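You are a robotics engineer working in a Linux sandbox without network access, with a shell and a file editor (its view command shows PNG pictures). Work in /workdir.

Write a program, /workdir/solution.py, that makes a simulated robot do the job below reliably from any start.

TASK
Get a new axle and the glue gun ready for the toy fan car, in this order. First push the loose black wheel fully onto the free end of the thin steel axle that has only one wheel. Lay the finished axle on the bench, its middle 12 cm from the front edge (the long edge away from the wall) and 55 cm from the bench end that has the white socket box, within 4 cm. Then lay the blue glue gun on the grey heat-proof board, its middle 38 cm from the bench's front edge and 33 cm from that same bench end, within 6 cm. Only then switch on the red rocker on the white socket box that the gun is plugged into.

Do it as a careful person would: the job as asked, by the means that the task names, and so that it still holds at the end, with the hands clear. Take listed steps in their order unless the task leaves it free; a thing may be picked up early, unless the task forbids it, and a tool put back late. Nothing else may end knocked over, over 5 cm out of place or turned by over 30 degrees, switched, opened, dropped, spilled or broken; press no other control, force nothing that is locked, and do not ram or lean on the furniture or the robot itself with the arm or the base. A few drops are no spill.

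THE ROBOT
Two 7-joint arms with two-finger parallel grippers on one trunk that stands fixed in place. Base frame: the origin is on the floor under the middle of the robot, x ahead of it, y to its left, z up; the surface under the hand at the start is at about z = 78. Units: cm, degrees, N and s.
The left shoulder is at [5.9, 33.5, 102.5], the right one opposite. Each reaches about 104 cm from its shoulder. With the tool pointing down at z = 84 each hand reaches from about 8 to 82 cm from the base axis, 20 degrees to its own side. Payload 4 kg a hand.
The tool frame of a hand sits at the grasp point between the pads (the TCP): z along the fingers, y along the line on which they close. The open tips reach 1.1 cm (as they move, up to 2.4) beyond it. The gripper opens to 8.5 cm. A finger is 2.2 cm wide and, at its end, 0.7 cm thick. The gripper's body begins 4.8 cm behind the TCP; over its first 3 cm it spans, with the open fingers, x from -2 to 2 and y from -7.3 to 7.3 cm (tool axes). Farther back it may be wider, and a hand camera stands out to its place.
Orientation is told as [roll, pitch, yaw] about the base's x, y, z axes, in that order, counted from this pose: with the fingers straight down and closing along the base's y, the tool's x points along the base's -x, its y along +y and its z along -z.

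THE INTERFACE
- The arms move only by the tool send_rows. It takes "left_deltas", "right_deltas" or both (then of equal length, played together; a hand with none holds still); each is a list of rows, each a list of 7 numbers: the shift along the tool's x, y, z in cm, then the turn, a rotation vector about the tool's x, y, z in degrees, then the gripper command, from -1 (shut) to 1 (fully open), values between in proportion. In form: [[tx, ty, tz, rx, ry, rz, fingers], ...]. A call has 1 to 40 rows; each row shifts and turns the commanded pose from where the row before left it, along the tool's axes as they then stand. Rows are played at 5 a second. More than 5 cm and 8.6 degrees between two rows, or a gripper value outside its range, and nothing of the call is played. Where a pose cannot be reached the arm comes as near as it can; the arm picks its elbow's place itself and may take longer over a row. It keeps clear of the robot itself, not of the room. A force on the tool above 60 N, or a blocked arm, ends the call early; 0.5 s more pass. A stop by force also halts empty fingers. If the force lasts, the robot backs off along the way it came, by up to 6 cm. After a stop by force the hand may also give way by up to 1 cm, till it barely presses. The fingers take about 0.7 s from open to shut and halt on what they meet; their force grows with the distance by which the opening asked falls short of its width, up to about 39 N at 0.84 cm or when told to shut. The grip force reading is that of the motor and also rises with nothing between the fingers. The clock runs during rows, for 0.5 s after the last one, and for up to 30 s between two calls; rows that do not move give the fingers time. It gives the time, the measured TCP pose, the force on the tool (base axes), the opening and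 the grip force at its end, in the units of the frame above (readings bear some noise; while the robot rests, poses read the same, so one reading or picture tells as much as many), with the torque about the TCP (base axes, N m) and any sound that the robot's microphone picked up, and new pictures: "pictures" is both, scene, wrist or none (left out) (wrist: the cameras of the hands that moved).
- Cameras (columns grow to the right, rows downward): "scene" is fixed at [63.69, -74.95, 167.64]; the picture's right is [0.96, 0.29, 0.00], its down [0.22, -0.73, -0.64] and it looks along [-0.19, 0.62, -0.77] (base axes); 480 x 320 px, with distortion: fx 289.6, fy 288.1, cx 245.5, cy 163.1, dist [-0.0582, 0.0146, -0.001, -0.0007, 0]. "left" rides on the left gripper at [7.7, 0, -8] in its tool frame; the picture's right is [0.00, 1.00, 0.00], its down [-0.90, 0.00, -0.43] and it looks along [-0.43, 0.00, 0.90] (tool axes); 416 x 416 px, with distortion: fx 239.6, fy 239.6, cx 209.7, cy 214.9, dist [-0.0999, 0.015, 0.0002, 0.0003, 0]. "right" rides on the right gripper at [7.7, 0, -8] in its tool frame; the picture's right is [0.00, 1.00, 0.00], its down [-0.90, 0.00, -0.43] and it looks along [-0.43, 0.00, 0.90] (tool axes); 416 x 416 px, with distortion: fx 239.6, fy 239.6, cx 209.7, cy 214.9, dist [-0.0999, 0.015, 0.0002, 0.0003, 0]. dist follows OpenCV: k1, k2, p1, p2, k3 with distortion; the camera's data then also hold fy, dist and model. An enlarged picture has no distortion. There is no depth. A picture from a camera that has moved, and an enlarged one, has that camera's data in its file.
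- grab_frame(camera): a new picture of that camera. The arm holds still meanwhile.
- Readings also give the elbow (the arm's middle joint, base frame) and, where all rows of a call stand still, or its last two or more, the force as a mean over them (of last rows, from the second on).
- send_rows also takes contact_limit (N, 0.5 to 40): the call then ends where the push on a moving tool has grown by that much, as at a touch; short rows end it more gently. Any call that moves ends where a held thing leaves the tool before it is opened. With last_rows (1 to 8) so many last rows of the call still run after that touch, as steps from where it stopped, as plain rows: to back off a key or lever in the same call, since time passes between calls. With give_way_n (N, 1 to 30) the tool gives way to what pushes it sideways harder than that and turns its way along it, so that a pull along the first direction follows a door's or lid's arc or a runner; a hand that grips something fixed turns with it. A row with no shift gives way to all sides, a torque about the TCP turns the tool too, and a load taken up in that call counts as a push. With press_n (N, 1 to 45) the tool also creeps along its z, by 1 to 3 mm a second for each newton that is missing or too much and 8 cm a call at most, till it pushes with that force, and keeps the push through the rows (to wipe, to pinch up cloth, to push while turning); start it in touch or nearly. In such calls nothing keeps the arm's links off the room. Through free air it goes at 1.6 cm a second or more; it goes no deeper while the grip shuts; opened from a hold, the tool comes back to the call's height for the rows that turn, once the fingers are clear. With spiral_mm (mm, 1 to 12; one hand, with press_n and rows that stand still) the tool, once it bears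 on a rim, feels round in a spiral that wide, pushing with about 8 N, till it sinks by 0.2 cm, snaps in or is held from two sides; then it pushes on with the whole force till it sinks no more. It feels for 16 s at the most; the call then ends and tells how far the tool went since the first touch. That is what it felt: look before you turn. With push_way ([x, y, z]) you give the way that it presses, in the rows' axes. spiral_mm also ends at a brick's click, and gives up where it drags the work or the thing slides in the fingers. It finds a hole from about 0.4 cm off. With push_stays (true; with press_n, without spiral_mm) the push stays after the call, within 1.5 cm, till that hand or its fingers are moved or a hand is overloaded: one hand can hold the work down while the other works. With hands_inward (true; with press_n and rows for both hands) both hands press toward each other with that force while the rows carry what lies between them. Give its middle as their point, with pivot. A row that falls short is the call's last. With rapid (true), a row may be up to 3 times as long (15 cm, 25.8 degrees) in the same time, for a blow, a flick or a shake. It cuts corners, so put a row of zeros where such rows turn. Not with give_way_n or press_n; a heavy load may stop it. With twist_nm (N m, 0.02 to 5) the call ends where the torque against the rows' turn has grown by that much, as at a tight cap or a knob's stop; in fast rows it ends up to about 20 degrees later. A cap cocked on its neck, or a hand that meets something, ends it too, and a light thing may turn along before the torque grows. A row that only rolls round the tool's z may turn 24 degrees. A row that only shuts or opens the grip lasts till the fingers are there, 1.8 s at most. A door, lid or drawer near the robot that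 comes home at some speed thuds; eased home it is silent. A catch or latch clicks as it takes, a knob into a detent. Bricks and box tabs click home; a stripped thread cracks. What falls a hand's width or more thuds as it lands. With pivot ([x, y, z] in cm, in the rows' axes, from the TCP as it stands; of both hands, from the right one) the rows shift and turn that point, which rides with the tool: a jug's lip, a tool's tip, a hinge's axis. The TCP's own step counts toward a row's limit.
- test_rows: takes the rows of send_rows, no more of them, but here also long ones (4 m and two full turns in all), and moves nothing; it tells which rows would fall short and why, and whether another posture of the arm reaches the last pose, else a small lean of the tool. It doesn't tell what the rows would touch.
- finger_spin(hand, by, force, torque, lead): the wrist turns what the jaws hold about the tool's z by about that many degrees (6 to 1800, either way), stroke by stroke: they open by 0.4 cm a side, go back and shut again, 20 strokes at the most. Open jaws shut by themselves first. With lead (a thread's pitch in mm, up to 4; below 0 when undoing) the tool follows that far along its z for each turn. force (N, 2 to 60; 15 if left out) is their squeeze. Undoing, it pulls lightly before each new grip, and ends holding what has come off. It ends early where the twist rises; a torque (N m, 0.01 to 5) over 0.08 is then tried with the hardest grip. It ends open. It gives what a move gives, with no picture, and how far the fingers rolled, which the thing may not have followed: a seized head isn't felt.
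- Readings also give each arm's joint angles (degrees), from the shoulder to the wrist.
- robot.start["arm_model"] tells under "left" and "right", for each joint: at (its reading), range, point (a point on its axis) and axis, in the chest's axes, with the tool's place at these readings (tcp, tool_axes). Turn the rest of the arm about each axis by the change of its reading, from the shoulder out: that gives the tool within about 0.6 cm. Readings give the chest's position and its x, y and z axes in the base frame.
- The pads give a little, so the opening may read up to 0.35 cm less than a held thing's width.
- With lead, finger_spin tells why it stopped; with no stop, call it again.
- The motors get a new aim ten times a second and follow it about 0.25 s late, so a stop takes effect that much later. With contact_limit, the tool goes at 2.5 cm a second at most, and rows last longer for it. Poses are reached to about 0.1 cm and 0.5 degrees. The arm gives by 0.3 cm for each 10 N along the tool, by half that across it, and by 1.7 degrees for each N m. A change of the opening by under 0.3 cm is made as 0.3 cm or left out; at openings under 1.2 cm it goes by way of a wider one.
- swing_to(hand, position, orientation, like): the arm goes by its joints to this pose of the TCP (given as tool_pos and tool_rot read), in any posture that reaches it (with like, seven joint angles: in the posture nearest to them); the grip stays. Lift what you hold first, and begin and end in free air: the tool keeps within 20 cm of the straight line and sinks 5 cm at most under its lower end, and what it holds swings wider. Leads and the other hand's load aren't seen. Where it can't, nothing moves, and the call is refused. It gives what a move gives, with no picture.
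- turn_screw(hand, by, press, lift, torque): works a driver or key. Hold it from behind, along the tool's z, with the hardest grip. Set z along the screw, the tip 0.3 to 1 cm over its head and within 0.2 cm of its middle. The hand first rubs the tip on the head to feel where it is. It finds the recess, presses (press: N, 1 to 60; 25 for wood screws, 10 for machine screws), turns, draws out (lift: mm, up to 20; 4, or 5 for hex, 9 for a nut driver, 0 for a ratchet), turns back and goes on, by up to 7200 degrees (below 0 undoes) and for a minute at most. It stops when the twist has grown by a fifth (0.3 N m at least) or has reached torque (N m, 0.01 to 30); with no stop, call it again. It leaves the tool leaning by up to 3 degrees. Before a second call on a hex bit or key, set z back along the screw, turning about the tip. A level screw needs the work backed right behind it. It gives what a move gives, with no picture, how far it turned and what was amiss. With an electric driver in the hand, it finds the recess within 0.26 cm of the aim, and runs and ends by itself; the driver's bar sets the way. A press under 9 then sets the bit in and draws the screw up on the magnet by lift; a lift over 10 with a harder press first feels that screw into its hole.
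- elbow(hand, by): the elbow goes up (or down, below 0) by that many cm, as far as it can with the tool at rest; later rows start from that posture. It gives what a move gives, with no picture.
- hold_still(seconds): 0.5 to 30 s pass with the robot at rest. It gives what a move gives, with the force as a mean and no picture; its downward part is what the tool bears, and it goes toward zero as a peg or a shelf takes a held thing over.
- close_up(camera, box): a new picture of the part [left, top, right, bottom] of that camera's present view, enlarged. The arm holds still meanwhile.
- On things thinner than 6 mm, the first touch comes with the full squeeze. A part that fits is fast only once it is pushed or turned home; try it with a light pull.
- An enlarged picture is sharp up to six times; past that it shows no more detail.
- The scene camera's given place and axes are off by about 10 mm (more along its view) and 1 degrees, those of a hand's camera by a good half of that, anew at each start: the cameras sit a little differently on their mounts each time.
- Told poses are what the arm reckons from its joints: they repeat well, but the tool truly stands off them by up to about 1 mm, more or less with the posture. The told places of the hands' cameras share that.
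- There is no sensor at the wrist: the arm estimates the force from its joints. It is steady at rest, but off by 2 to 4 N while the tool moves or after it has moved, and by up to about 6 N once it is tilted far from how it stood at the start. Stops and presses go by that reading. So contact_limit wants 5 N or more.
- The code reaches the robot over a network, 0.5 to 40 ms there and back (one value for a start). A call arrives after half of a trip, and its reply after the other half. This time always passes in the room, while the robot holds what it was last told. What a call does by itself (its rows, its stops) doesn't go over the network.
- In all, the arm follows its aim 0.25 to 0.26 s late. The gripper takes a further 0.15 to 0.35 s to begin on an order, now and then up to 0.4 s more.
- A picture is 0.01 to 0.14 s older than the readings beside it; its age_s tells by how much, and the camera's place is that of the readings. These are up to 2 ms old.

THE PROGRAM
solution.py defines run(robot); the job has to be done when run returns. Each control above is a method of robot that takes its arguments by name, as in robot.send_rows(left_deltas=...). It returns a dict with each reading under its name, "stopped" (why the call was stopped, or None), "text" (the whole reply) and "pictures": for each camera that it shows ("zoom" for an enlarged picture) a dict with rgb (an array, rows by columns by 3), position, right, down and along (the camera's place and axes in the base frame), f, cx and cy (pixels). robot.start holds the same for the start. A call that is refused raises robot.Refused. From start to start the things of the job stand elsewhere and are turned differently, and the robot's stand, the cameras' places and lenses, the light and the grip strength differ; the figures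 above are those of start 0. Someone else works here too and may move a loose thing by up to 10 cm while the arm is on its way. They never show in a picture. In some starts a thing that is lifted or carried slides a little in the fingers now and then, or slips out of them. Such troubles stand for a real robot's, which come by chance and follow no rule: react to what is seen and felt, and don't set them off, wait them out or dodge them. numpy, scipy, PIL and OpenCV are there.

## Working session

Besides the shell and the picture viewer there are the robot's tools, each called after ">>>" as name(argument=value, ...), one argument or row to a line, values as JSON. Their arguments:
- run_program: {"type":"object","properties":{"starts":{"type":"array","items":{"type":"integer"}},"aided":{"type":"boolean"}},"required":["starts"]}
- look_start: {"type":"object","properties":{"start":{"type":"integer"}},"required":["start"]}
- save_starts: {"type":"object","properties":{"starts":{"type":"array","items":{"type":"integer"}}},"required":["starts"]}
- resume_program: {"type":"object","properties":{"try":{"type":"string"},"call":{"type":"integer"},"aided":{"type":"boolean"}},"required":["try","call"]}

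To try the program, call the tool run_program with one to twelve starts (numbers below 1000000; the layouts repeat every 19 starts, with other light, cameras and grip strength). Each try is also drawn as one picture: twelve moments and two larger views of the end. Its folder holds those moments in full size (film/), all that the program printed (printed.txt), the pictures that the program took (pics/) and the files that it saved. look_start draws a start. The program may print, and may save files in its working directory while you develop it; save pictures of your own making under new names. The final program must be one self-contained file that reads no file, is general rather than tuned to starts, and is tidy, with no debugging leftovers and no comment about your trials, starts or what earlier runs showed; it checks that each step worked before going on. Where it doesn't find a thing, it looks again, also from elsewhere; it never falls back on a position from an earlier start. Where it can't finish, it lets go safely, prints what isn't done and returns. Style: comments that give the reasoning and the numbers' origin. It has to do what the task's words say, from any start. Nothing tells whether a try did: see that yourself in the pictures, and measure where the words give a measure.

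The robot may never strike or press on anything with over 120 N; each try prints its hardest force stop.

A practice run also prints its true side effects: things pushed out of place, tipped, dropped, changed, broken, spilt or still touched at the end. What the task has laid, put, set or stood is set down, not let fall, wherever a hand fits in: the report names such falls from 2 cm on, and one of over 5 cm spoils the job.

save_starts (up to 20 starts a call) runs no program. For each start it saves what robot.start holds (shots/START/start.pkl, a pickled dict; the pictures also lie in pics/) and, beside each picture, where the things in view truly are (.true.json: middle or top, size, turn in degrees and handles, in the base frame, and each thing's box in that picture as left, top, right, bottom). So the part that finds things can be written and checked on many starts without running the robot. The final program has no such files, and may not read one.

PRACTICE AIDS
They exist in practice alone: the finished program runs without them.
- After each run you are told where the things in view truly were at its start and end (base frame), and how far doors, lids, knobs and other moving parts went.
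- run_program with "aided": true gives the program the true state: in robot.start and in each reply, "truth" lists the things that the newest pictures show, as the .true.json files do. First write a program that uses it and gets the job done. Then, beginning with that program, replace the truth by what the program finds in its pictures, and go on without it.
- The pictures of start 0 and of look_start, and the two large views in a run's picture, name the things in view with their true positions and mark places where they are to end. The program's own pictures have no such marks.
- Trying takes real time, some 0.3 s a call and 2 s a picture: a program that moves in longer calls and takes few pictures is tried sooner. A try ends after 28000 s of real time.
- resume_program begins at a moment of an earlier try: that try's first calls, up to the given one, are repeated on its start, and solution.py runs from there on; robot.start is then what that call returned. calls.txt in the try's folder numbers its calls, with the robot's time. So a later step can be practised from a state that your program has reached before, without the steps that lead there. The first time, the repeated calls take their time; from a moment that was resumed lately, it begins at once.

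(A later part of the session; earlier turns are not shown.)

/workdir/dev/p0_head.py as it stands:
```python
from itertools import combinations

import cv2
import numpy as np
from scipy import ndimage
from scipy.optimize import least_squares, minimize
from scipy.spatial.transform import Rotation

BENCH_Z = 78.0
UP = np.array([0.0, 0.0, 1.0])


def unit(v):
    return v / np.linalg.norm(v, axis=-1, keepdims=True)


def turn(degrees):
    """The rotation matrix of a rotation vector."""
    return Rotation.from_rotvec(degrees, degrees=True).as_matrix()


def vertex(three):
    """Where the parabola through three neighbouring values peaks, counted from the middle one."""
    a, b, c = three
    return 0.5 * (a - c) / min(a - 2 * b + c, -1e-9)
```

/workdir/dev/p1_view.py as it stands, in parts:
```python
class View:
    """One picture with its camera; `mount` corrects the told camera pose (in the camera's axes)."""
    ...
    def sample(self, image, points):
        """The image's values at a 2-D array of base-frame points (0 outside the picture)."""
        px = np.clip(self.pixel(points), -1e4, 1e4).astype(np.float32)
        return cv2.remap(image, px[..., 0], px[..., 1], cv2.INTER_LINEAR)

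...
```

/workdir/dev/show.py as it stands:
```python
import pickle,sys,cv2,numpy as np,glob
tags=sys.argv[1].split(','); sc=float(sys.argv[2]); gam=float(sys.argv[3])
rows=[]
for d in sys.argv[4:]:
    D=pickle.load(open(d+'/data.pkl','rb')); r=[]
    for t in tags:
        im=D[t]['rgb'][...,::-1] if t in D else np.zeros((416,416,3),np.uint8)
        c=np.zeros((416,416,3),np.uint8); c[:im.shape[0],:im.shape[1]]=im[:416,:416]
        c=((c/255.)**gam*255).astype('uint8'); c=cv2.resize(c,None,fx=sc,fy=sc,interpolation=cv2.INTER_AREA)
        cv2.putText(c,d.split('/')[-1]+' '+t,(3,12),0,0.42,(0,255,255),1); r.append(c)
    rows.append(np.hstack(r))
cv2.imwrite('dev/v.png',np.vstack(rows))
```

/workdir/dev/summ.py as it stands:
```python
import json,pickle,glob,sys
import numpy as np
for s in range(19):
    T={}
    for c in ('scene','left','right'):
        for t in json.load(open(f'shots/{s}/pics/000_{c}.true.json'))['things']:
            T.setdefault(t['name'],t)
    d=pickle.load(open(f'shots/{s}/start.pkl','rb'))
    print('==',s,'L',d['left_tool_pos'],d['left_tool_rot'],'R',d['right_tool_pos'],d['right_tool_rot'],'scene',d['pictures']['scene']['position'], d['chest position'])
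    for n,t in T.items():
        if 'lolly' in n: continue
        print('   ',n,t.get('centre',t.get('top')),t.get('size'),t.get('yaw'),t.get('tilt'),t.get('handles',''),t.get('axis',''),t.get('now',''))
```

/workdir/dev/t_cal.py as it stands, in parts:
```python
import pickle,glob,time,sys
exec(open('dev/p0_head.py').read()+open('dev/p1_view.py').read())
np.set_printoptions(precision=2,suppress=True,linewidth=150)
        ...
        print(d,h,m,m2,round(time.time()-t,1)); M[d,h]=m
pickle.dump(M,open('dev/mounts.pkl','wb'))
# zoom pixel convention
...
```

View /workdir/start0/pics/000_scene.png

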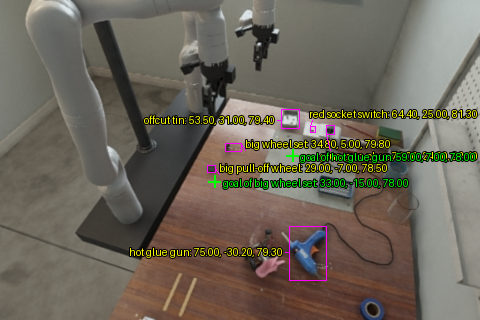

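```bash
cd /workdir && python3 dev/show.py L0,L1,L2,R0,R1 0.75 0.8 runs/012_start0 runs/012_start3 runs/012_start9; python3 dev/summ.py | grep -E "==|glue gun|switch" | cut -c1-230
```

```text
== 0 L [41.2, 20.41, 112.56] [0.0, 0.1, 0.0] R [35.98, -11.0, 115.63] [0.0, 0.0, -0.1] scene [ 63.69 -74.95 167.64] [0.0, 0.01, 102.5]
    hot glue gun [75.0, -30.2, 79.3] [14.0, 15.0, 2.8] -39.0 0   
    red socket switch [64.4, 25.0, 81.3] None None None [[64.4, 24.1, 81.9], [64.4, 26.1, 81.5]] [1.0, 0.0, 0.0] -11.0
    glue gun plug [72.0, 24.3, 82.4] [3.6, 5.0, 4.3] 0.0 0   
== 1 L [34.59, 14.94, 117.47] [-0.1, 0.0, 0.1] R [44.02, -13.21, 112.74] [-0.2, 0.0, 0.0] scene [ 78.45  51.02 171.4 ] [-0.0, 0.01, 102.47]
    hot glue gun [78.1, -25.7, 79.3] [14.0, 15.0, 2.8] 91.0 1   
    red socket switch [64.4, 25.0, 81.3] None None None [[64.4, 24.1, 81.9], [64.4, 26.1, 81.5]] [1.0, 0.0, 0.0] -11.0
    wired switch rocker [57.6, -28.0, 79.3] None None None [[57.2, -28.2, 79.6], [58.0, -27.8, 79.4]] [0.48, -0.87, 0.0] -12.0
    wired rocker switch [57.7, -28.2, 78.7] [2.1, 1.9, 1.3] -151.0 0   
== 2 L [37.38, 26.8, 116.03] [0.0, 0.0, 0.0] R [45.31, -7.73, 107.79] [0.0, 0.0, 0.0] scene [ 87.85  50.15 170.25] [-0.01, -0.01, 102.48]
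    hot glue gun [77.6, -12.8, 79.3] [14.0, 15.0, 2.8] -171.0 1   
    red socket switch [64.4, 30.0, 81.3] None None None [[64.4, 29.1, 81.9], [64.4, 31.1, 81.5]] [1.0, 0.0, 0.0] -11.0
    wired switch rocker [57.6, -23.0, 79.3] None None None [[57.2, -23.2, 79.6], [58.0, -22.8, 79.4]] [0.48, -0.87, 0.0] -12.0
    wired rocker switch [57.7, -23.2, 78.7] [2.1, 1.9, 1.3] -151.0 0   
    glue gun wire stand [73.0, -10.5, 79.4] None None None [[72.4, -11.4, 79.3]] [0.0, -0.01, 1.0] 0.0
== 3 L [40.06, 22.54, 111.87] [0.0, 0.0, 0.0] R [43.26, -15.48, 110.72] [0.0, 0.0, 0.0] scene [ 29.77  68.44 163.01] [0.01, 0.01, 102.49]
    hot glue gun [77.0, -19.9, 79.3] [14.0, 15.0, 2.8] 179.0 1   
    red socket switch [69.4, 30.0, 81.3] None None None [[69.4, 29.1, 81.9], [69.4, 31.1, 81.5]] [1.0, 0.0, 0.0] -11.0
    wired switch rocker [62.6, -23.0, 79.3] None None None [[62.2, -23.2, 79.6], [63.0, -22.8, 79.4]] [0.48, -0.87, 0.0] -12.0
    wired rocker switch [62.7, -23.2, 78.7] [2.1, 1.9, 1.3] -151.0 0   
== 4 L [35.88, 11.14, 117.1] [0.0, 0.0, -0.1] R [42.53, -17.58, 115.25] [0.1, -0.3, 0.0] scene [ 79.79  59.78 161.81] [0.01, -0.0, 102.47]
    hot glue gun [79.4, -25.2, 79.3] [14.0, 15.0, 2.8] 154.0 1   
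    red socket switch [64.4, 20.0, 81.3] None None None [[64.4, 19.1, 81.9], [64.4, 21.1, 81.5]] [1.0, 0.0, 0.0] -11.0
    wired switch rocker [57.6, -33.0, 79.3] None None None [[57.2, -33.2, 79.6], [58.0, -32.8, 79.4]] [0.48, -0.87, 0.0] -12.0
    wired rocker switch [57.7, -33.2, 78.7] [2.1, 1.9, 1.3] -151.0 0   
== 5 L [41.32, 20.23, 107.54] [0.0, -0.1, 0.0] R [43.1, -16.03, 109.37] [0.0, -0.1, 0.0] scene [ 94.34  19.37 167.73] [-0.0, -0.0, 102.46]
    hot glue gun [67.2, -17.4, 79.3] [14.0, 15.0, 2.8] 2.0 0   
    red socket switch [64.4, 25.0, 81.3] None None None [[64.4, 24.1, 81.9], [64.4, 26.1, 81.5]] [1.0, 0.0, 0.0] -11.0
    wired switch rocker [57.6, -28.0, 79.3] None None None [[57.2, -28.2, 79.6], [58.0, -27.8, 79.4]] [0.48, -0.87, 0.0] -12.0
    wired rocker switch [57.7, -28.2, 78.7] [2.1, 1.9, 1.3] -151.0 0   
== 6 L [43.07, 16.08, 113.39] [0.0, 0.0, 0.0] R [41.82, -19.09, 110.94] [0.0, -0.1, -0.1] scene [ 81.73 -58.99 172.55] [0.01, 0.01, 102.47]
    hot glue gun [83.3, -23.3, 79.3] [14.0, 15.0, 2.8] 25.0 1   
    red socket switch [69.4, 25.0, 81.3] None None None [[69.4, 24.1, 81.9], [69.4, 26.1, 81.5]] [1.0, 0.0, 0.0] -11.0
    wired switch rocker [62.6, -28.0, 79.3] None None None [[62.2, -28.2, 79.6], [63.0, -27.7, 79.4]] [0.48, -0.87, 0.0] -12.0
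    wired rocker switch [62.7, -28.2, 78.7] [2.1, 1.9, 1.3] -151.0 0   
== 7 L [41.28, 20.32, 111.16] [0.0, 0.0, 0.0] R [42.68, -17.1, 107.67] [0.0, 0.0, 0.0] scene [ 83.56 -64.85 162.89] [0.0, 0.0, 102.48]
    hot glue gun [75.8, -22.8, 79.3] [14.0, 15.0, 2.8] 45.0 0   
    red socket switch [64.4, 25.0, 81.3] None None None [[64.4, 24.1, 81.9], [64.4, 26.1, 81.5]] [1.0, 0.0, 0.0] -11.0
    wired switch rocker [57.6, -28.0, 79.3] None None None [[57.2, -28.2, 79.6], [58.0, -27.8, 79.4]] [0.48, -0.87, 0.0] -12.0
    wired rocker switch [57.7, -28.2, 78.7] [2.1, 1.9, 1.3] -151.0 0   
== 8 L [34.84, 14.15, 116.81] [-0.2, -0.1, 0.0] R [42.42, -17.72, 114.29] [0.0, 0.0, 0.0] scene [ 27.05  77.82 149.89] [-0.01, -0.0, 102.48]
    hot glue gun [81.2, -27.2, 79.3] [14.0, 15.0, 2.8] -84.0 1   
    red socket switch [64.4, 25.0, 81.3] None None None [[64.4, 24.1, 81.9], [64.4, 26.1, 81.5]] [1.0, 0.0, 0.0] -11.0
    wired switch rocker [57.6, -28.0, 79.3] None None None [[57.2, -28.2, 79.6], [58.0, -27.8, 79.4]] [0.48, -0.87, 0.0] -12.0
    wired rocker switch [57.7, -28.2, 78.7] [2.1, 1.9, 1.3] -151.0 0   
== 9 L [41.92, 18.88, 115.79] [0.0, 0.0, 0.0] R [46.79, -27.66, 109.3] [0.1, -0.1, 0.0] scene [ 85.86  90.78 174.13] [0.0, 0.0, 102.48]
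    hot glue gun [73.5, -31.9, 79.3] [14.0, 15.0, 2.8] 118.0 1   
    red socket switch [64.4, 20.0, 81.3] None None None [[64.4, 19.1, 81.9], [64.4, 21.1, 81.5]] [1.0, 0.0, 0.0] -11.0
    wired switch rocker [57.6, -33.0, 79.3] None None None [[57.2, -33.2, 79.6], [58.0, -32.8, 79.4]] [0.48, -0.87, 0.0] -12.0
    wired rocker switch [57.7, -33.2, 78.7] [2.1, 1.9, 1.3] -151.0 0   
== 10 L [42.12, 18.53, 109.05] [0.0, 0.0, 0.0] R [39.09, -24.28, 114.87] [0.0, -0.1, -0.1] scene [ 91.1   35.71 171.19] [-0.0, 0.0, 102.47]
    hot glue gun [74.7, -35.0, 79.3] [14.0, 15.0, 2.8] 162.0 1   
    red socket switch [64.4, 20.0, 81.3] None None None [[64.4, 19.1, 81.9], [64.4, 21.1, 81.5]] [1.0, 0.0, 0.0] -11.0
    glue gun plug [72.0, 19.3, 82.4] [3.6, 5.0, 4.3] 0.0 0   
    wired switch rocker [57.6, -33.0, 79.3] None None None [[57.2, -33.2, 79.6], [58.0, -32.8, 79.4]] [0.48, -0.87, 0.0] -12.0
    wired rocker switch [57.7, -33.2, 78.7] [2.1, 1.9, 1.3] -151.0 0   
== 11 L [44.05, 13.22, 109.69] [0.0, 0.0, 0.0] R [41.53, -19.82, 114.92] [0.0, -0.1, 0.0] scene [ 45.07 -64.61 155.24] [0.02, 0.02, 102.48]
    hot glue gun [60.2, -16.2, 79.3] [14.0, 15.0, 2.8] 89.0 1   
    red socket switch [64.4, 20.0, 81.3] None None None [[64.4, 19.1, 81.9], [64.4, 21.1, 81.5]] [1.0, 0.0, 0.0] -11.0
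    glue gun plug [72.0, 19.3, 82.4] [3.6, 5.0, 4.3] 0.0 0   
    glue gun trigger [62.2, -17.4, 79.3] None None None [[61.9, -16.8, 79.3]] [-0.01, 0.0, 1.0] -0.0
    wired switch rocker [57.6, -33.0, 79.3] None None None [[57.2, -33.2, 79.6], [58.0, -32.8, 79.4]] [0.48, -0.87, 0.0] -12.0
    wired rocker switch [57.7, -33.2, 78.7] [2.1, 1.9, 1.3] -151.0 0   
== 12 L [43.82, 13.79, 108.08] [0.0, 0.0, 0.0] R [41.79, -19.19, 108.5] [0.0, 0.1, -0.1] scene [ 82.    48.33 152.44] [0.0, 0.01, 102.48]
    hot glue gun [58.4, -17.7, 79.3] [14.0, 15.0, 2.8] -60.0 0   
    red socket switch [64.4, 20.0, 81.3] None None None [[64.4, 19.1, 81.9], [64.4, 21.1, 81.5]] [1.0, 0.0, 0.0] -11.0
    glue gun trigger [56.1, -17.6, 79.4] None None None [[56.6, -18.1, 79.4]] [0.01, 0.0, 1.0] -0.0
    glue gun wire stand [57.9, -22.8, 79.4] None None None [[58.9, -23.1, 79.3]] [0.01, 0.0, 1.0] 0.0
    wired switch rocker [57.6, -33.0, 79.3] None None None [[57.2, -33.2, 79.6], [58.0, -32.8, 79.4]] [0.48, -0.87, 0.0] -12.0
    wired rocker switch [57.7, -33.2, 78.7] [2.1, 1.9, 1.3] -151.0 0   
== 13 L [41.8, 19.17, 107.85] [0.0, 0.0, 0.0] R [42.82, -16.79, 107.57] [0.0, 0.1, 0.0] scene [ 92.25 -68.28 156.4 ] [0.01, -0.01, 102.49]
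    hot glue gun [83.1, -21.3, 79.3] [14.0, 15.0, 2.8] 114.0 1   
    red socket switch [69.4, 25.0, 81.3] None None None [[69.4, 24.1, 81.9], [69.4, 26.1, 81.5]] [1.0, 0.0, 0.0] -11.0
    wired switch rocker [62.6, -28.0, 79.3] None None None [[62.2, -28.2, 79.6], [63.0, -27.8, 79.4]] [0.48, -0.87, 0.0] -12.0
    wired rocker switch [62.7, -28.2, 78.7] [2.1, 1.9, 1.3] -151.0 0   
== 14 L [41.91, 18.89, 110.15] [0.0, 0.0, 0.0] R [34.72, -14.49, 115.9] [0.0, 0.0, 0.0] scene [ 94.86 -25.45 171.05] [0.02, -0.02, 102.49]
    hot glue gun [72.2, -18.6, 79.3] [14.0, 15.0, 2.8] 82.0 1   
    red socket switch [64.4, 25.0, 81.3] None None None [[64.4, 24.1, 81.9], [64.4, 26.1, 81.5]] [1.0, 0.0, 0.0] -11.0
    glue gun plug [72.0, 24.3, 82.4] [3.6, 5.0, 4.3] 0.0 0   
== 15 L [41.37, 20.15, 107.99] [0.0, -0.1, 0.0] R [34.61, -14.56, 116.54] [0.0, -0.1, 0.1] scene [  -0.17 -103.19  168.69] [-0.0, 0.01, 102.48]
    hot glue gun [78.8, -19.7, 79.3] [14.0, 15.0, 2.8] -154.0 1   
    red socket switch [64.4, 25.0, 81.3] None None None [[64.4, 24.1, 81.9], [64.4, 26.1, 81.5]] [1.0, 0.0, 0.0] -11.0
    glue gun plug [72.0, 24.3, 82.4] [3.6, 5.0, 4.3] 0.0 0   
== 16 L [38.9, 24.49, 114.65] [0.0, -0.1, 0.1] R [44.7, -10.87, 107.0] [0.0, 0.0, 0.0] scene [ 81.8  -73.68 143.28] [-0.01, -0.0, 102.5]
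    hot glue gun [73.5, -18.5, 79.3] [14.0, 15.0, 2.8] -165.0 1   
    red socket switch [64.4, 25.0, 81.3] None None None [[64.4, 24.1, 81.9], [64.4, 26.1, 81.5]] [1.0, 0.0, 0.0] -11.0
    wired switch rocker [57.6, -28.0, 79.3] None None None [[57.2, -28.2, 79.6], [58.0, -27.8, 79.4]] [0.48, -0.87, 0.0] -12.0
    wired rocker switch [57.7, -28.2, 78.7] [2.1, 1.9, 1.3] -151.0 0   
    glue gun wire stand [68.7, -16.7, 79.4] None None None [[68.2, -17.6, 79.3]] [0.0, -0.01, 1.0] 0.0
== 17 L [44.92, 30.63, 111.79] [0.1, -0.2, -0.1] R [44.03, -13.18, 110.02] [0.0, 0.0, 0.1] scene [ 68.4  -66.85 159.81] [0.02, 0.02, 102.48]
    hot glue gun [79.1, -14.2, 79.3] [14.0, 15.0, 2.8] -133.0 1   
    red socket switch [69.4, 30.0, 81.3] None None None [[69.4, 29.1, 81.9], [69.4, 31.1, 81.5]] [1.0, 0.0, 0.0] -11.0
    wired switch rocker [62.6, -23.0, 79.3] None None None [[62.2, -23.2, 79.6], [63.0, -22.8, 79.4]] [0.48, -0.87, 0.0] -12.0
    wired rocker switch [62.7, -23.2, 78.7] [2.1, 1.9, 1.3] -151.0 0   
== 18 L [37.19, 26.91, 113.72] [0.0, 0.1, -0.1] R [35.39, -12.67, 117.05] [0.0, 0.0, 0.1] scene [ 67.59 -57.07 174.31] [-0.0, -0.01, 102.48]
    hot glue gun [81.9, -16.8, 79.3] [14.0, 15.0, 2.8] -67.0 1   
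    red socket switch [64.4, 30.0, 81.3] None None None [[64.4, 29.1, 81.9], [64.4, 31.1, 81.5]] [1.0, 0.0, 0.0] -11.0
    wired switch rocker [57.6, -23.0, 79.3] None None None [[57.2, -23.2, 79.6], [58.0, -22.8, 79.4]] [0.48, -0.87, 0.0] -12.0
```

View /workdir/dev/v.png

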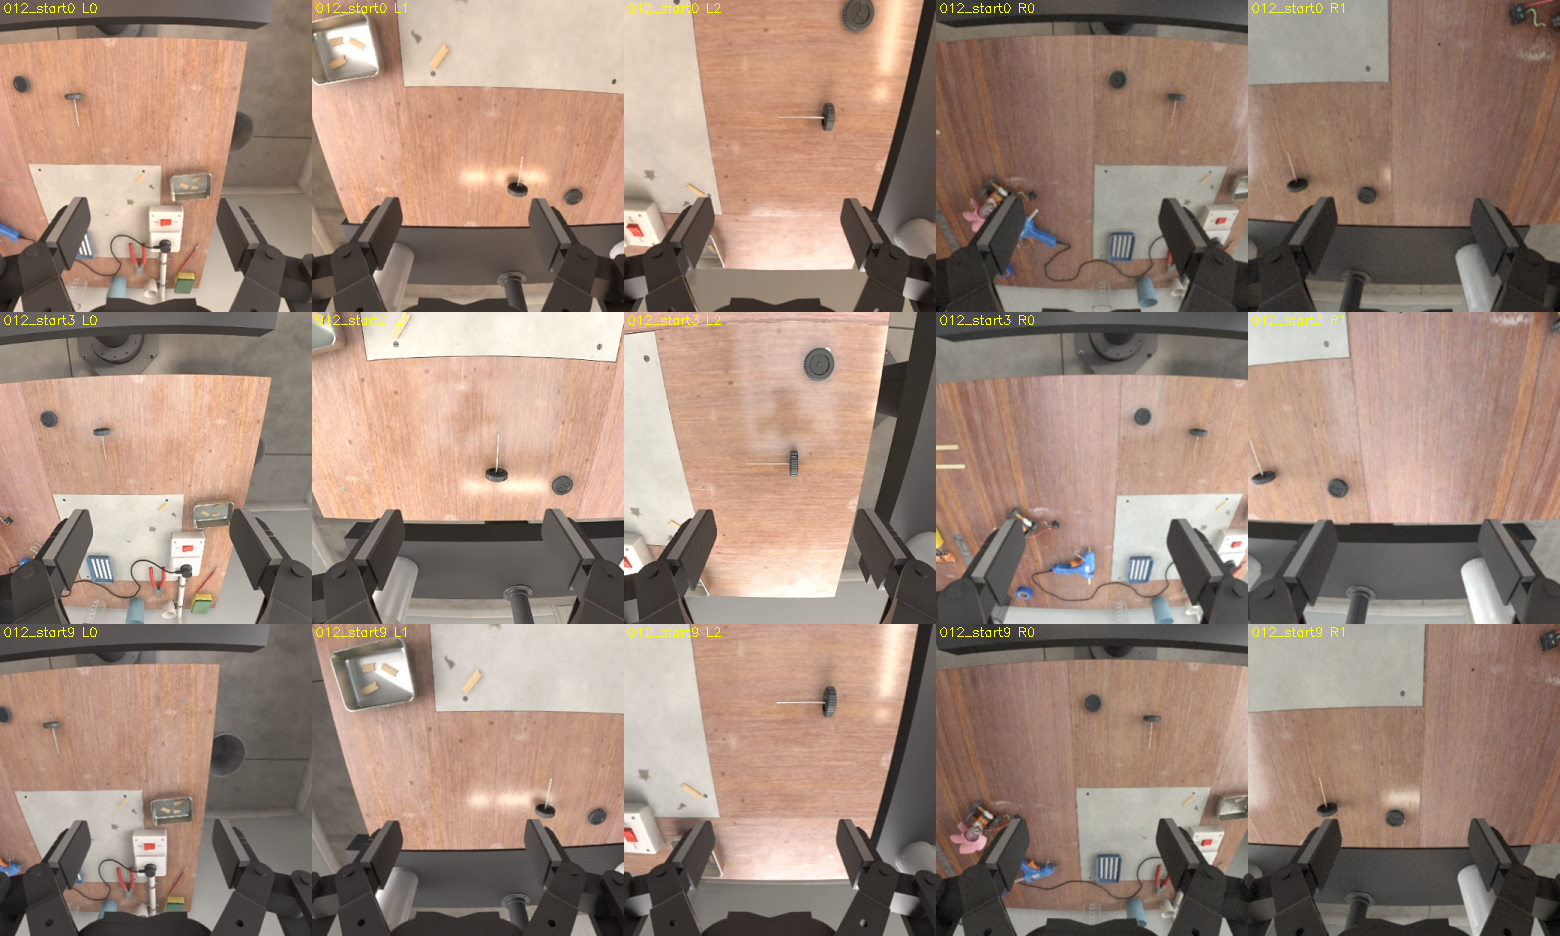

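View /workdir/runs/002_start0/pics/018_zoom.png

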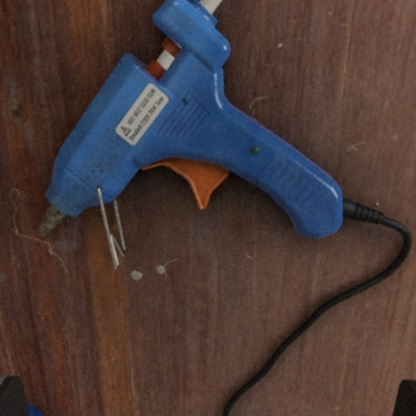

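```bash
cd /workdir && python3 - <<'E'
import json
for c in ('scene','left','right'):
    d=json.load(open(f'shots/12/pics/000_{c}.true.json'))
    print(c, [k for k in d])
    for t in d['things']:
        if 'glue' in t['name'] or 'big' in t['name']: print('  ',t)
    for k in d:
        if k!='things': print(k,d[k])
E
python3 dev/show.py Rw,Rwz,La,Laz,Lhz,Rhz 0.62 0.7 runs/012_start*
```

```text
scene ['time_s', 'things']
   {'name': 'big wheel set', 'centre': [34.8, 0.0, 79.8], 'size': [3.6, 3.6, 6.9], 'yaw': -90.0, 'tilt': 90, 'foot_top_z': [78.0, 81.6], 'box': [276, 161, 300, 178]}
   {'name': 'hot glue gun', 'centre': [58.4, -17.7, 79.3], 'size': [14.0, 15.0, 2.8], 'yaw': -60.0, 'tilt': 0, 'foot_top_z': [77.9, 80.8], 'box': [169, 151, 212, 199]}
   {'name': 'loaded glue stick', 'centre': [49.5, -14.2, 79.4], 'moves': 'slides', 'axis': [0.5, -0.87, 0.0], 'now': 0.0, 'shut_open': [0.0, 7.4], 'box': [203, 161, 228, 172]}
   {'name': 'glue gun trigger', 'centre': [56.1, -17.6, 79.4], 'handles': [[56.6, -18.1, 79.4]], 'moves': 'turns', 'axis': [0.01, 0.0, 1.0], 'pivot': [54.4, -19.7, 79.4], 'now': -0.0, 'shut_open': [0.0, 26.0], 'box': [179, 161, 188, 175]}
   {'name': 'big pull-off wheel', 'centre': [29.0, -12.0, 78.5], 'size': [3.6, 3.6, 1.0], 'yaw': -90.0, 'tilt': 0, 'foot_top_z': [78.0, 79.0], 'box': [269, 139, 281, 148]}
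   {'name': 'glue gun wire stand', 'centre': [57.9, -22.8, 79.4], 'handles': [[58.9, -23.1, 79.3]], 'moves': 'turns', 'axis': [0.01, 0.0, 1.0], 'pivot': [55.2, -22.1, 79.4], 'now': 0.0, 'shut_open': [-18.0, 50.0], 'box': [165, 155, 180, 166]}
time_s 0.0
left ['time_s', 'things']
   {'name': 'big wheel set', 'centre': [34.8, 0.0, 79.8], 'size': [3.6, 3.6, 6.9], 'yaw': -90.0, 'tilt': 90, 'foot_top_z': [78.0, 81.6], 'box': [96, 71, 126, 125]}
   {'name': 'hot glue gun', 'centre': [58.4, -17.7, 79.3], 'size': [14.0, 15.0, 2.8], 'yaw': -60.0, 'tilt': 0, 'foot_top_z': [77.9, 80.8], 'box': [3, 189, 94, 256]}
   {'name': 'loaded glue stick', 'centre': [49.5, -14.2, 79.4], 'moves': 'slides', 'axis': [0.5, -0.87, 0.0], 'now': 0.0, 'shut_open': [0.0, 7.4], 'box': [36, 180, 70, 206]}
   {'name': 'glue gun trigger', 'centre': [56.1, -17.6, 79.4], 'handles': [[56.6, -18.1, 79.4]], 'moves': 'turns', 'axis': [0.01, 0.0, 1.0], 'pivot': [54.4, -19.7, 79.4], 'now': -0.0, 'shut_open': [0.0, 26.0], 'box': [35, 225, 51, 238]}
   {'name': 'big pull-off wheel', 'centre': [29.0, -12.0, 78.5], 'size': [3.6, 3.6, 1.0], 'yaw': -90.0, 'tilt': 0, 'foot_top_z': [78.0, 79.0], 'box': [22, 48, 50, 78]}
   {'name': 'glue gun wire stand', 'centre': [57.9, -22.8, 79.4], 'handles': [[58.9, -23.1, 79.3]], 'moves': 'turns', 'axis': [0.01, 0.0, 1.0], 'pivot': [55.2, -22.1, 79.4], 'now': 0.0, 'shut_open': [-18.0, 50.0], 'box': [16, 226, 29, 246]}
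time_s 0.0
right ['time_s', 'things']
   {'name': 'big wheel set', 'centre': [34.8, 0.0, 79.8], 'size': [3.6, 3.6, 6.9], 'yaw': -90.0, 'tilt': 90, 'foot_top_z': [78.0, 81.6], 'box': [330, 86, 360, 138]}
   {'name': 'hot glue gun', 'centre': [58.4, -17.7, 79.3], 'size': [14.0, 15.0, 2.8], 'yaw': -60.0, 'tilt': 0, 'foot_top_z': [77.9, 80.8], 'box': [169, 197, 263, 263]}
   {'name': 'loaded glue stick', 'centre': [49.5, -14.2, 79.4], 'moves': 'slides', 'axis': [0.5, -0.87, 0.0], 'now': 0.0, 'shut_open': [0.0, 7.4], 'box': [220, 189, 263, 214]}
   {'name': 'glue gun trigger', 'centre': [56.1, -17.6, 79.4], 'handles': [[56.6, -18.1, 79.4]], 'moves': 'turns', 'axis': [0.01, 0.0, 1.0], 'pivot': [54.4, -19.7, 79.4], 'now': -0.0, 'shut_open': [0.0, 26.0], 'box': [211, 233, 228, 247]}
   {'name': 'big pull-off wheel', 'centre': [29.0, -12.0, 78.5], 'size': [3.6, 3.6, 1.0], 'yaw': -90.0, 'tilt': 0, 'foot_top_z': [78.0, 79.0], 'box': [248, 52, 275, 82]}
   {'name': 'glue gun wire stand', 'centre': [57.9, -22.8, 79.4], 'handles': [[58.9, -23.1, 79.3]], 'moves': 'turns', 'axis': [0.01, 0.0, 1.0], 'pivot': [55.2, -22.1, 79.4], 'now': 0.0, 'shut_open': [-18.0, 50.0], 'box': [187, 235, 194, 255]}
time_s 0.0
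```

View /workdir/dev/v.png

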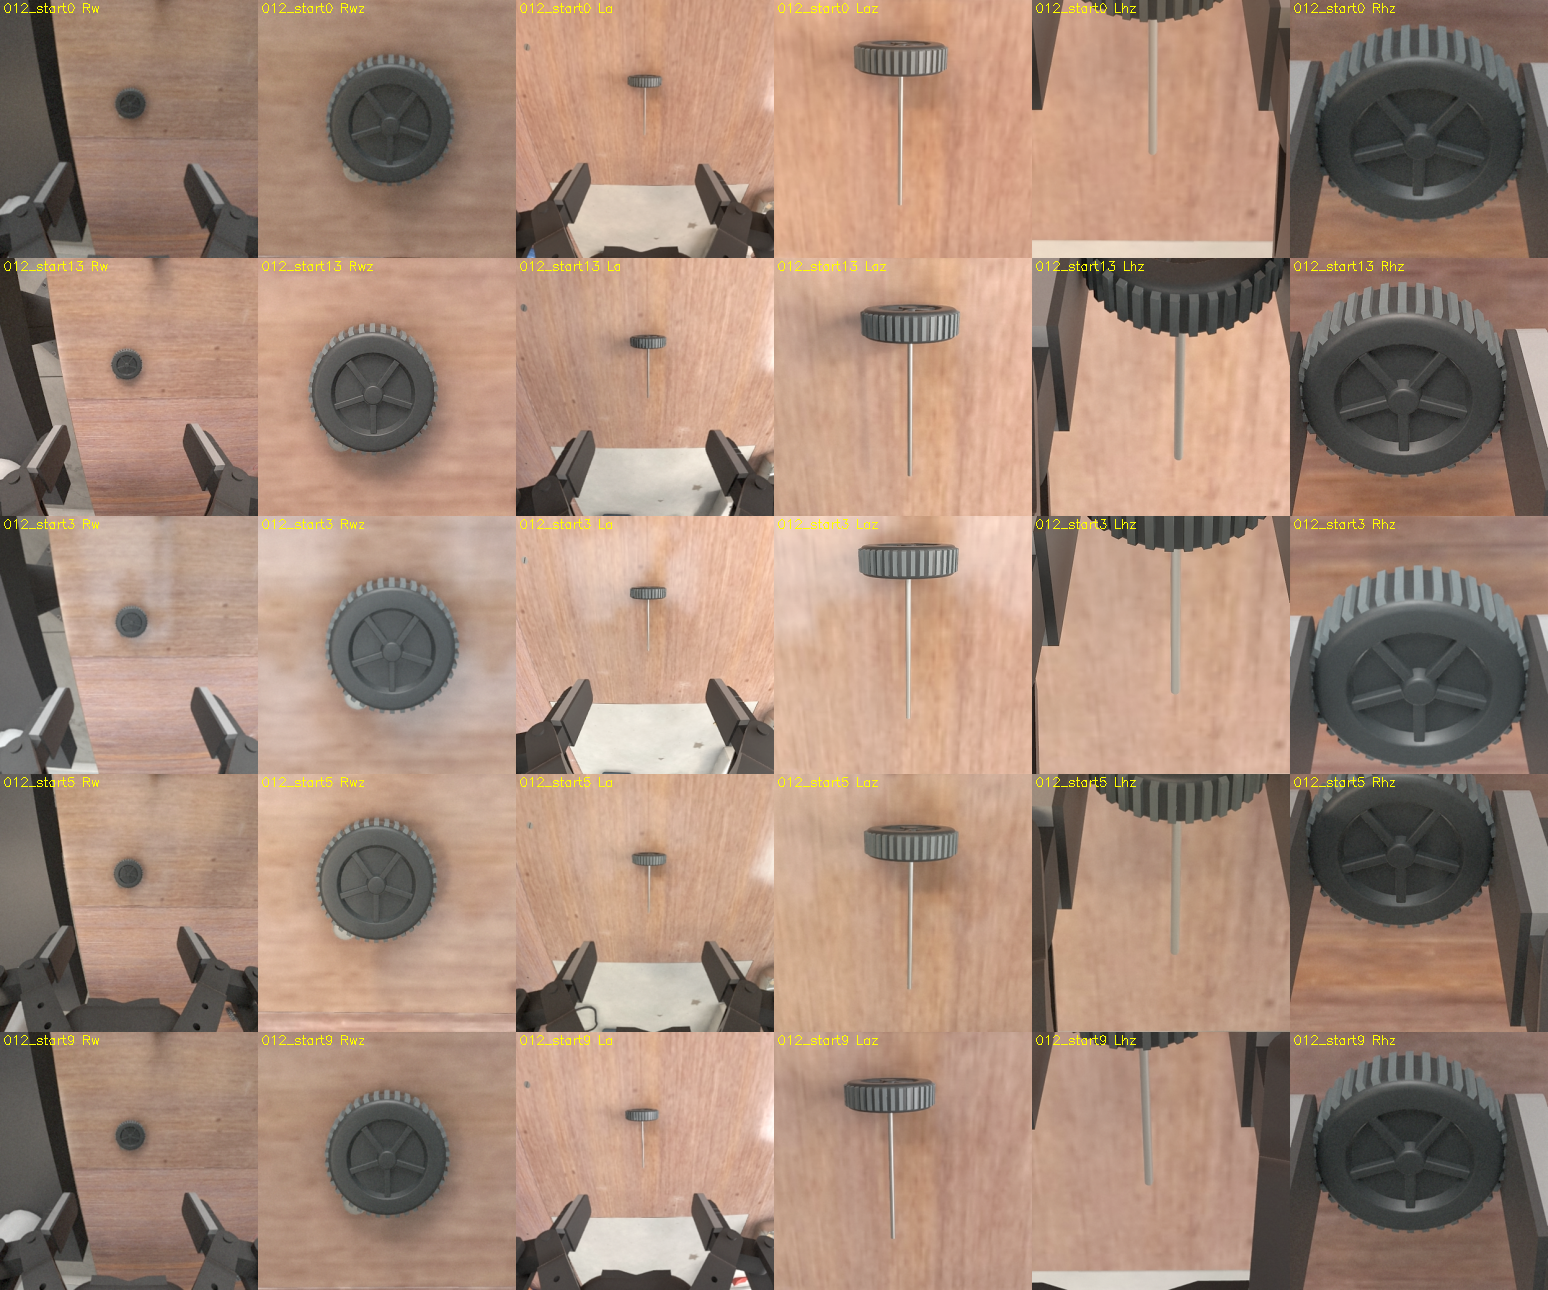

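```bash
cd /workdir && python3 dev/show.py J2,J6z,J2z,J0.5z,J0z,JRz 0.62 0.7 runs/012_start*; cat runs/012_start3/printed.txt | tail -22 | cut -c1-260
```

```text
left -> [36.85 10.   86.  ] [0. 0. 0.] at [36.86, 9.95, 86.04] [0.3, -0.2, 0.2] F [-2.2, -1.3, -1.4] gap 5.53 stop None j [49.6, 25.3, 17.2, 114.2, -10.4, 41.9, 153.6]
left -> [36.85 10.   81.1 ] [0. 0. 0.] at [36.85, 10.01, 81.03] [0.0, -0.2, -0.3] F [-0.9, -1.0, 0.7] gap 5.53 stop None j [47.4, 31.3, 14.9, 117.3, -14.0, 32.9, 157.5]
left -> [36.85 10.   81.1 ] [0. 0. 0.] at [36.86, 9.92, 81.16] [-0.2, 0.3, 0.2] F [-0.7, 0.0, -0.3] gap 3.55 stop None j [47.0, 31.2, 14.7, 116.8, -14.3, 33.9, 157.4]
left -> [36.85 10.   83.  ] [0. 0. 0.] at [36.88, 10.07, 83.0] [-0.1, -0.1, -0.2] F [-0.7, 0.0, -2.3] gap 3.55 stop None j [47.8, 28.7, 15.5, 116.3, -12.5, 36.4, 156.2]
left -> [36.91  7.38 82.97] [ 0.  0. 90.] at [36.96, 7.38, 82.96] [0.1, 0.0, 90.1] F [-0.1, 0.3, 0.5] gap 3.55 stop None j [67.8, 34.6, 40.8, 113.5, -32.5, 43.8, 82.3]
left -> [36.96  4.69 82.98] [  0.   0. 180.] at [36.9, 4.64, 83.0] [0.0, 0.2, 179.8] F [-0.8, 1.1, 1.2] gap 3.55 stop None j [82.8, 45.9, 64.0, 110.8, -50.1, 57.0, 5.2]
left -> [37.  2. 83.] [  0.   0. -90.] at [37.04, 2.0, 82.99] [0.0, 0.3, -89.9] F [-1.0, 0.1, -1.4] gap 3.55 stop None j [89.3, 59.2, 80.4, 106.9, -61.9, 73.3, -79.3]
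left -> [37.    2.49 82.71] [  0. -22. -90.] at [36.97, 2.5, 82.71] [0.1, -22.4, -90.0] F [-0.4, 0.2, -0.5] gap 3.55 stop None j [77.2, 50.6, 72.7, 122.9, -81.4, 70.4, -50.1]
right -> [ 37.   -14.13  88.02] [  0.  68. -90.] at [37.03, -14.06, 87.99] [0.4, 68.2, -89.3] F [-0.6, -2.7, -1.5] gap 3.59 stop None j [-62.3, 83.9, -74.4, 128.0, 22.6, 24.0, 80.6]
right -> [ 37.   -11.77  87.06] [  0.  68. -90.] at [36.9, -11.8, 87.11] [-0.9, 68.0, -91.0] F [-1.0, -1.8, -0.6] gap 3.59 stop None j [-58.2, 83.8, -72.1, 129.4, 23.3, 18.1, 79.4]
right -> [37.   -8.06 85.56] [  0.  68. -90.] at [36.98, -8.05, 85.49] [0.3, 68.1, -89.9] F [-0.1, -0.7, -0.3] gap 3.59 stop None j [-51.0, 84.6, -68.6, 130.3, 24.9, 9.4, 78.7]
right -> [37.   -6.67 85.  ] [  0.  68. -90.] at [36.96, -6.68, 85.05] [0.4, 68.1, -89.3] F [-0.1, -1.8, -0.8] gap 3.59 stop None j [-48.3, 84.9, -67.8, 130.0, 25.1, 7.4, 78.5]
[-0.4, -4.6, 1.0] [-1.8, 3.4, -0.7] [77.2, 50.7, 72.7, 122.9, -81.3, 70.4, -50.2] None
[-0.8, -8.8, 3.6] [-2.1, 6.2, -2.2] [77.0, 50.8, 72.8, 123.0, -81.2, 70.3, -50.2] None
[-1.2, -13.4, 4.6] [-1.4, 9.8, -5.3] [76.9, 50.9, 72.8, 123.2, -81.1, 70.2, -50.1] None
[0.2, -18.6, 5.8] [-1.7, 15.6, -5.4] [76.7, 50.9, 72.9, 123.3, -81.0, 70.1, -49.9] None
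[-0.8, -23.0, 6.6] [-1.6, 20.9, -6.5] [76.6, 51.0, 73.0, 123.4, -80.9, 70.0, -49.9] None
[0.8, -0.8, -1.1] [-0.3, 2.4, 1.6] [77.2, 50.6, 72.7, 122.9, -81.3, 70.4, -50.2] None
[-0.7, -4.4, -1.6] [-2.0, 3.2, 2.8] [77.0, 50.5, 72.7, 123.0, -81.4, 70.5, -50.0] None
[-0.3, -2.6, -1.1] [-2.8, 2.0, -0.5] [77.2, 50.6, 72.7, 122.9, -81.4, 70.5, -50.1] None
   TRUE {'name': 'big wheel set', 'centre': [37.0, 0.0, 83.9], 'size': [3.6, 3.6, 6.9], 'yaw': 179.0, 'tilt': 55, 'foot_top_z': [80.4, 87.4]}
   TRUE {'name': 'big pull-off wheel', 'centre': [37.0, -1.1, 82.8], 'size': [3.6, 3.6, 1.0], 'yaw': 91.0, 'tilt': 106, 'foot_top_z': [80.9, 84.6]}
```

View /workdir/dev/v.png

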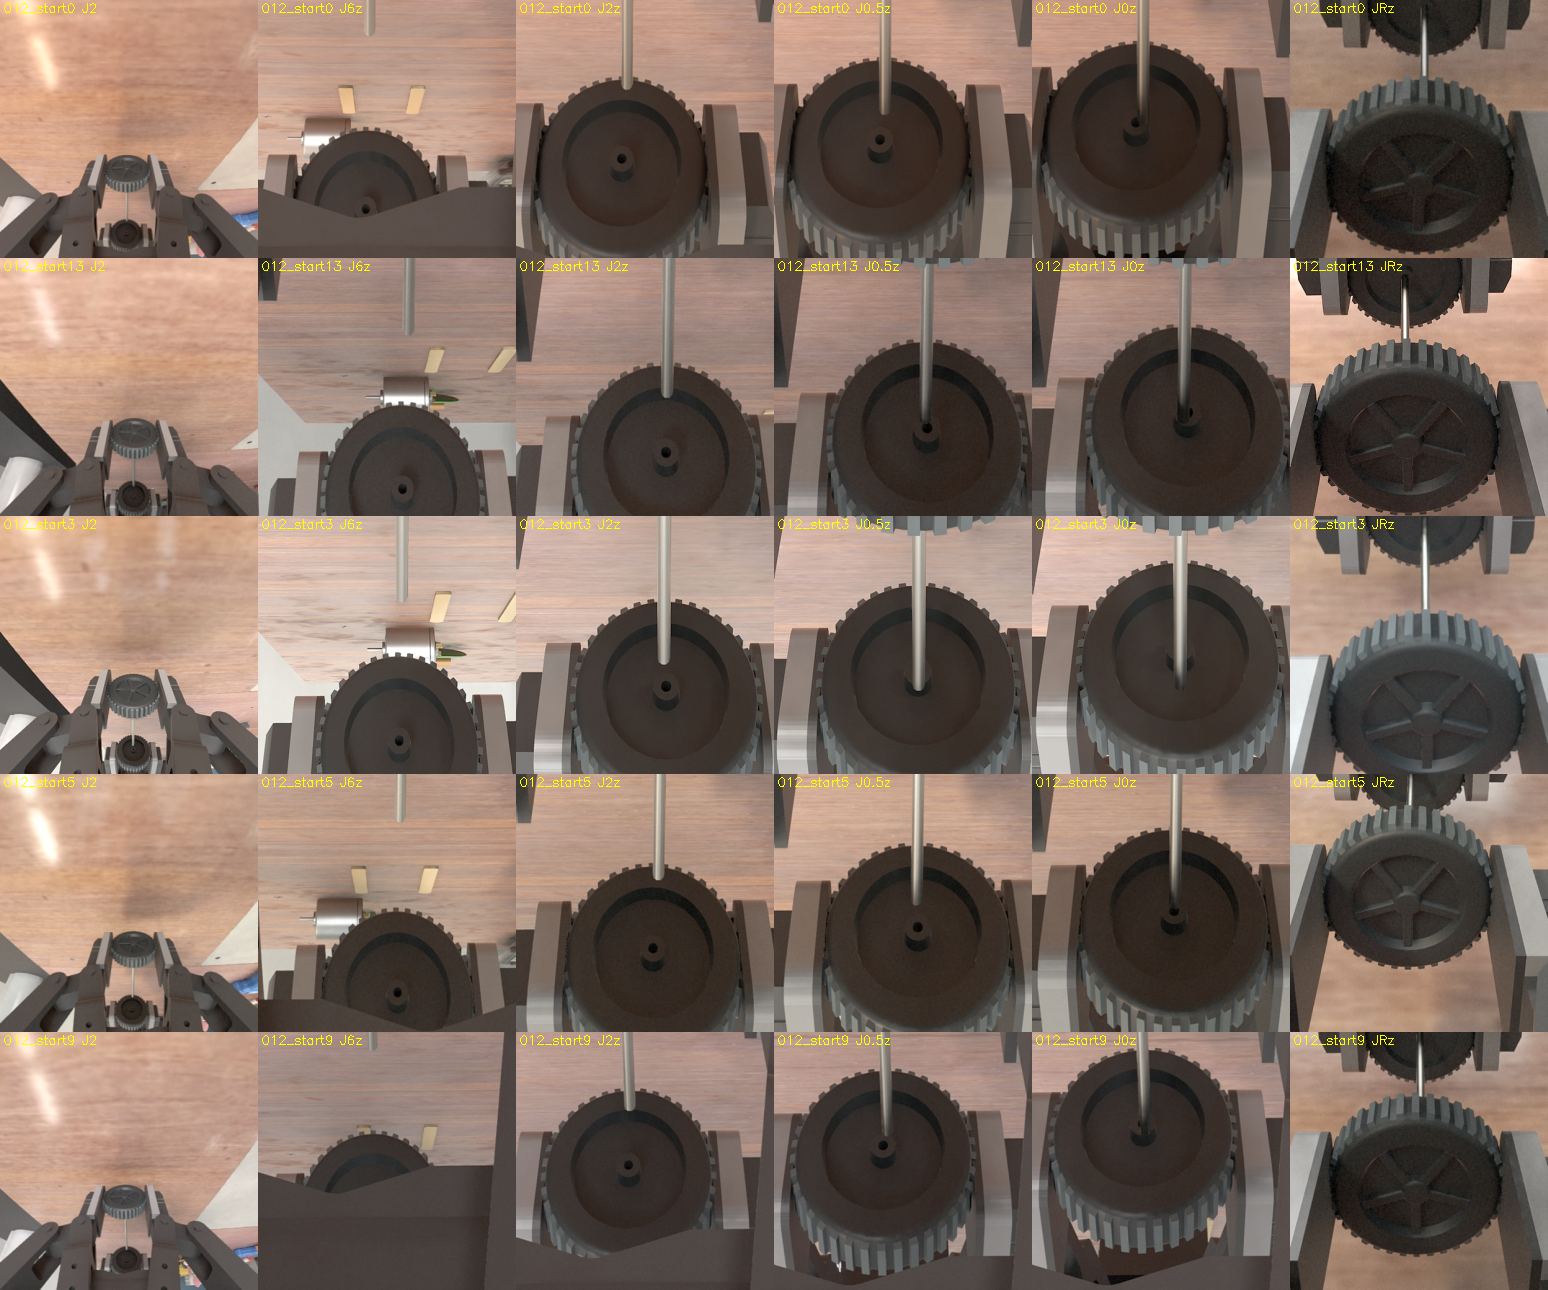

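```bash
cd /workdir && cat runs/002_start0/pics/018_zoom.json; ls runs/002_start0/pics | head -60; cat > dev/t_gun0.py <<'E'
import pickle,json
exec(open('dev/p0_head.py').read()+open('dev/p1_view.py').read())
M=pickle.load(open('dev/mounts.pkl','rb'))
c=json.load(open('runs/002_start0/pics/018_zoom.json')); c['rgb']=cv2.imread('runs/002_start0/pics/018_zoom.png')
c=dict(c.get('camera',c),rgb=c['rgb']) if isinstance(c.get('camera'),dict) else c
print(c.keys())
v=View(c,M['runs/012_start0','R'])
a=np.radians(-39); R=np.array([[np.cos(a),-np.sin(a)],[np.sin(a),np.cos(a)]])
s=0.025
gy,gx=np.mgrid[12:-12:-s,-12:12:s]
P=np.concatenate([np.stack([gx,gy],-1)@R.T+[75,-30.2],np.full(gx.shape+(1,),79.6)],-1)
im=v.sample(v.rgb,P); im=((im/255.)**0.7*255).astype('uint8')
for k in range(-12,13,2):
    q=int((k+12)/s); cv2.line(im,(q,0),(q,959),(255,255,255) if k==0 else (120,120,120),1); cv2.line(im,(0,q),(959,q),(255,255,255) if k==0 else(120,120,120),1)
    cv2.putText(im,str(k),(q+2,12),0,.45,(0,255,255)); cv2.putText(im,str(-k),(2,q-2),0,.45,(0,255,255))
cv2.imwrite('dev/v.png',im)
E
python3 dev/t_gun0.py
```

```text
{"position": [67.34, -29.86, 103.92], "right": [-0.0025, 1.0, 0.0024], "down": [0.9016, 0.0012, 0.4326], "along": [0.4326, 0.0032, -0.9016], "f": 473.6, "cx": 213.8, "cy": 280.4, "age_s": 0.017}000_left.json
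000_left.png
000_right.json
000_right.png
000_scene.json
000_scene.png
002_right.json
002_right.png
003_zoom.json
003_zoom.png
007_left.json
007_left.png
008_zoom.json
008_zoom.png
010_left.json
010_left.png
011_zoom.json
011_zoom.png
014_left.json
014_left.png
015_zoom.json
015_zoom.png
017_right.json
017_right.png
018_zoom.json
018_zoom.png
dict_keys(['position', 'right', 'down', 'along', 'f', 'cx', 'cy', 'age_s', 'rgb'])
```

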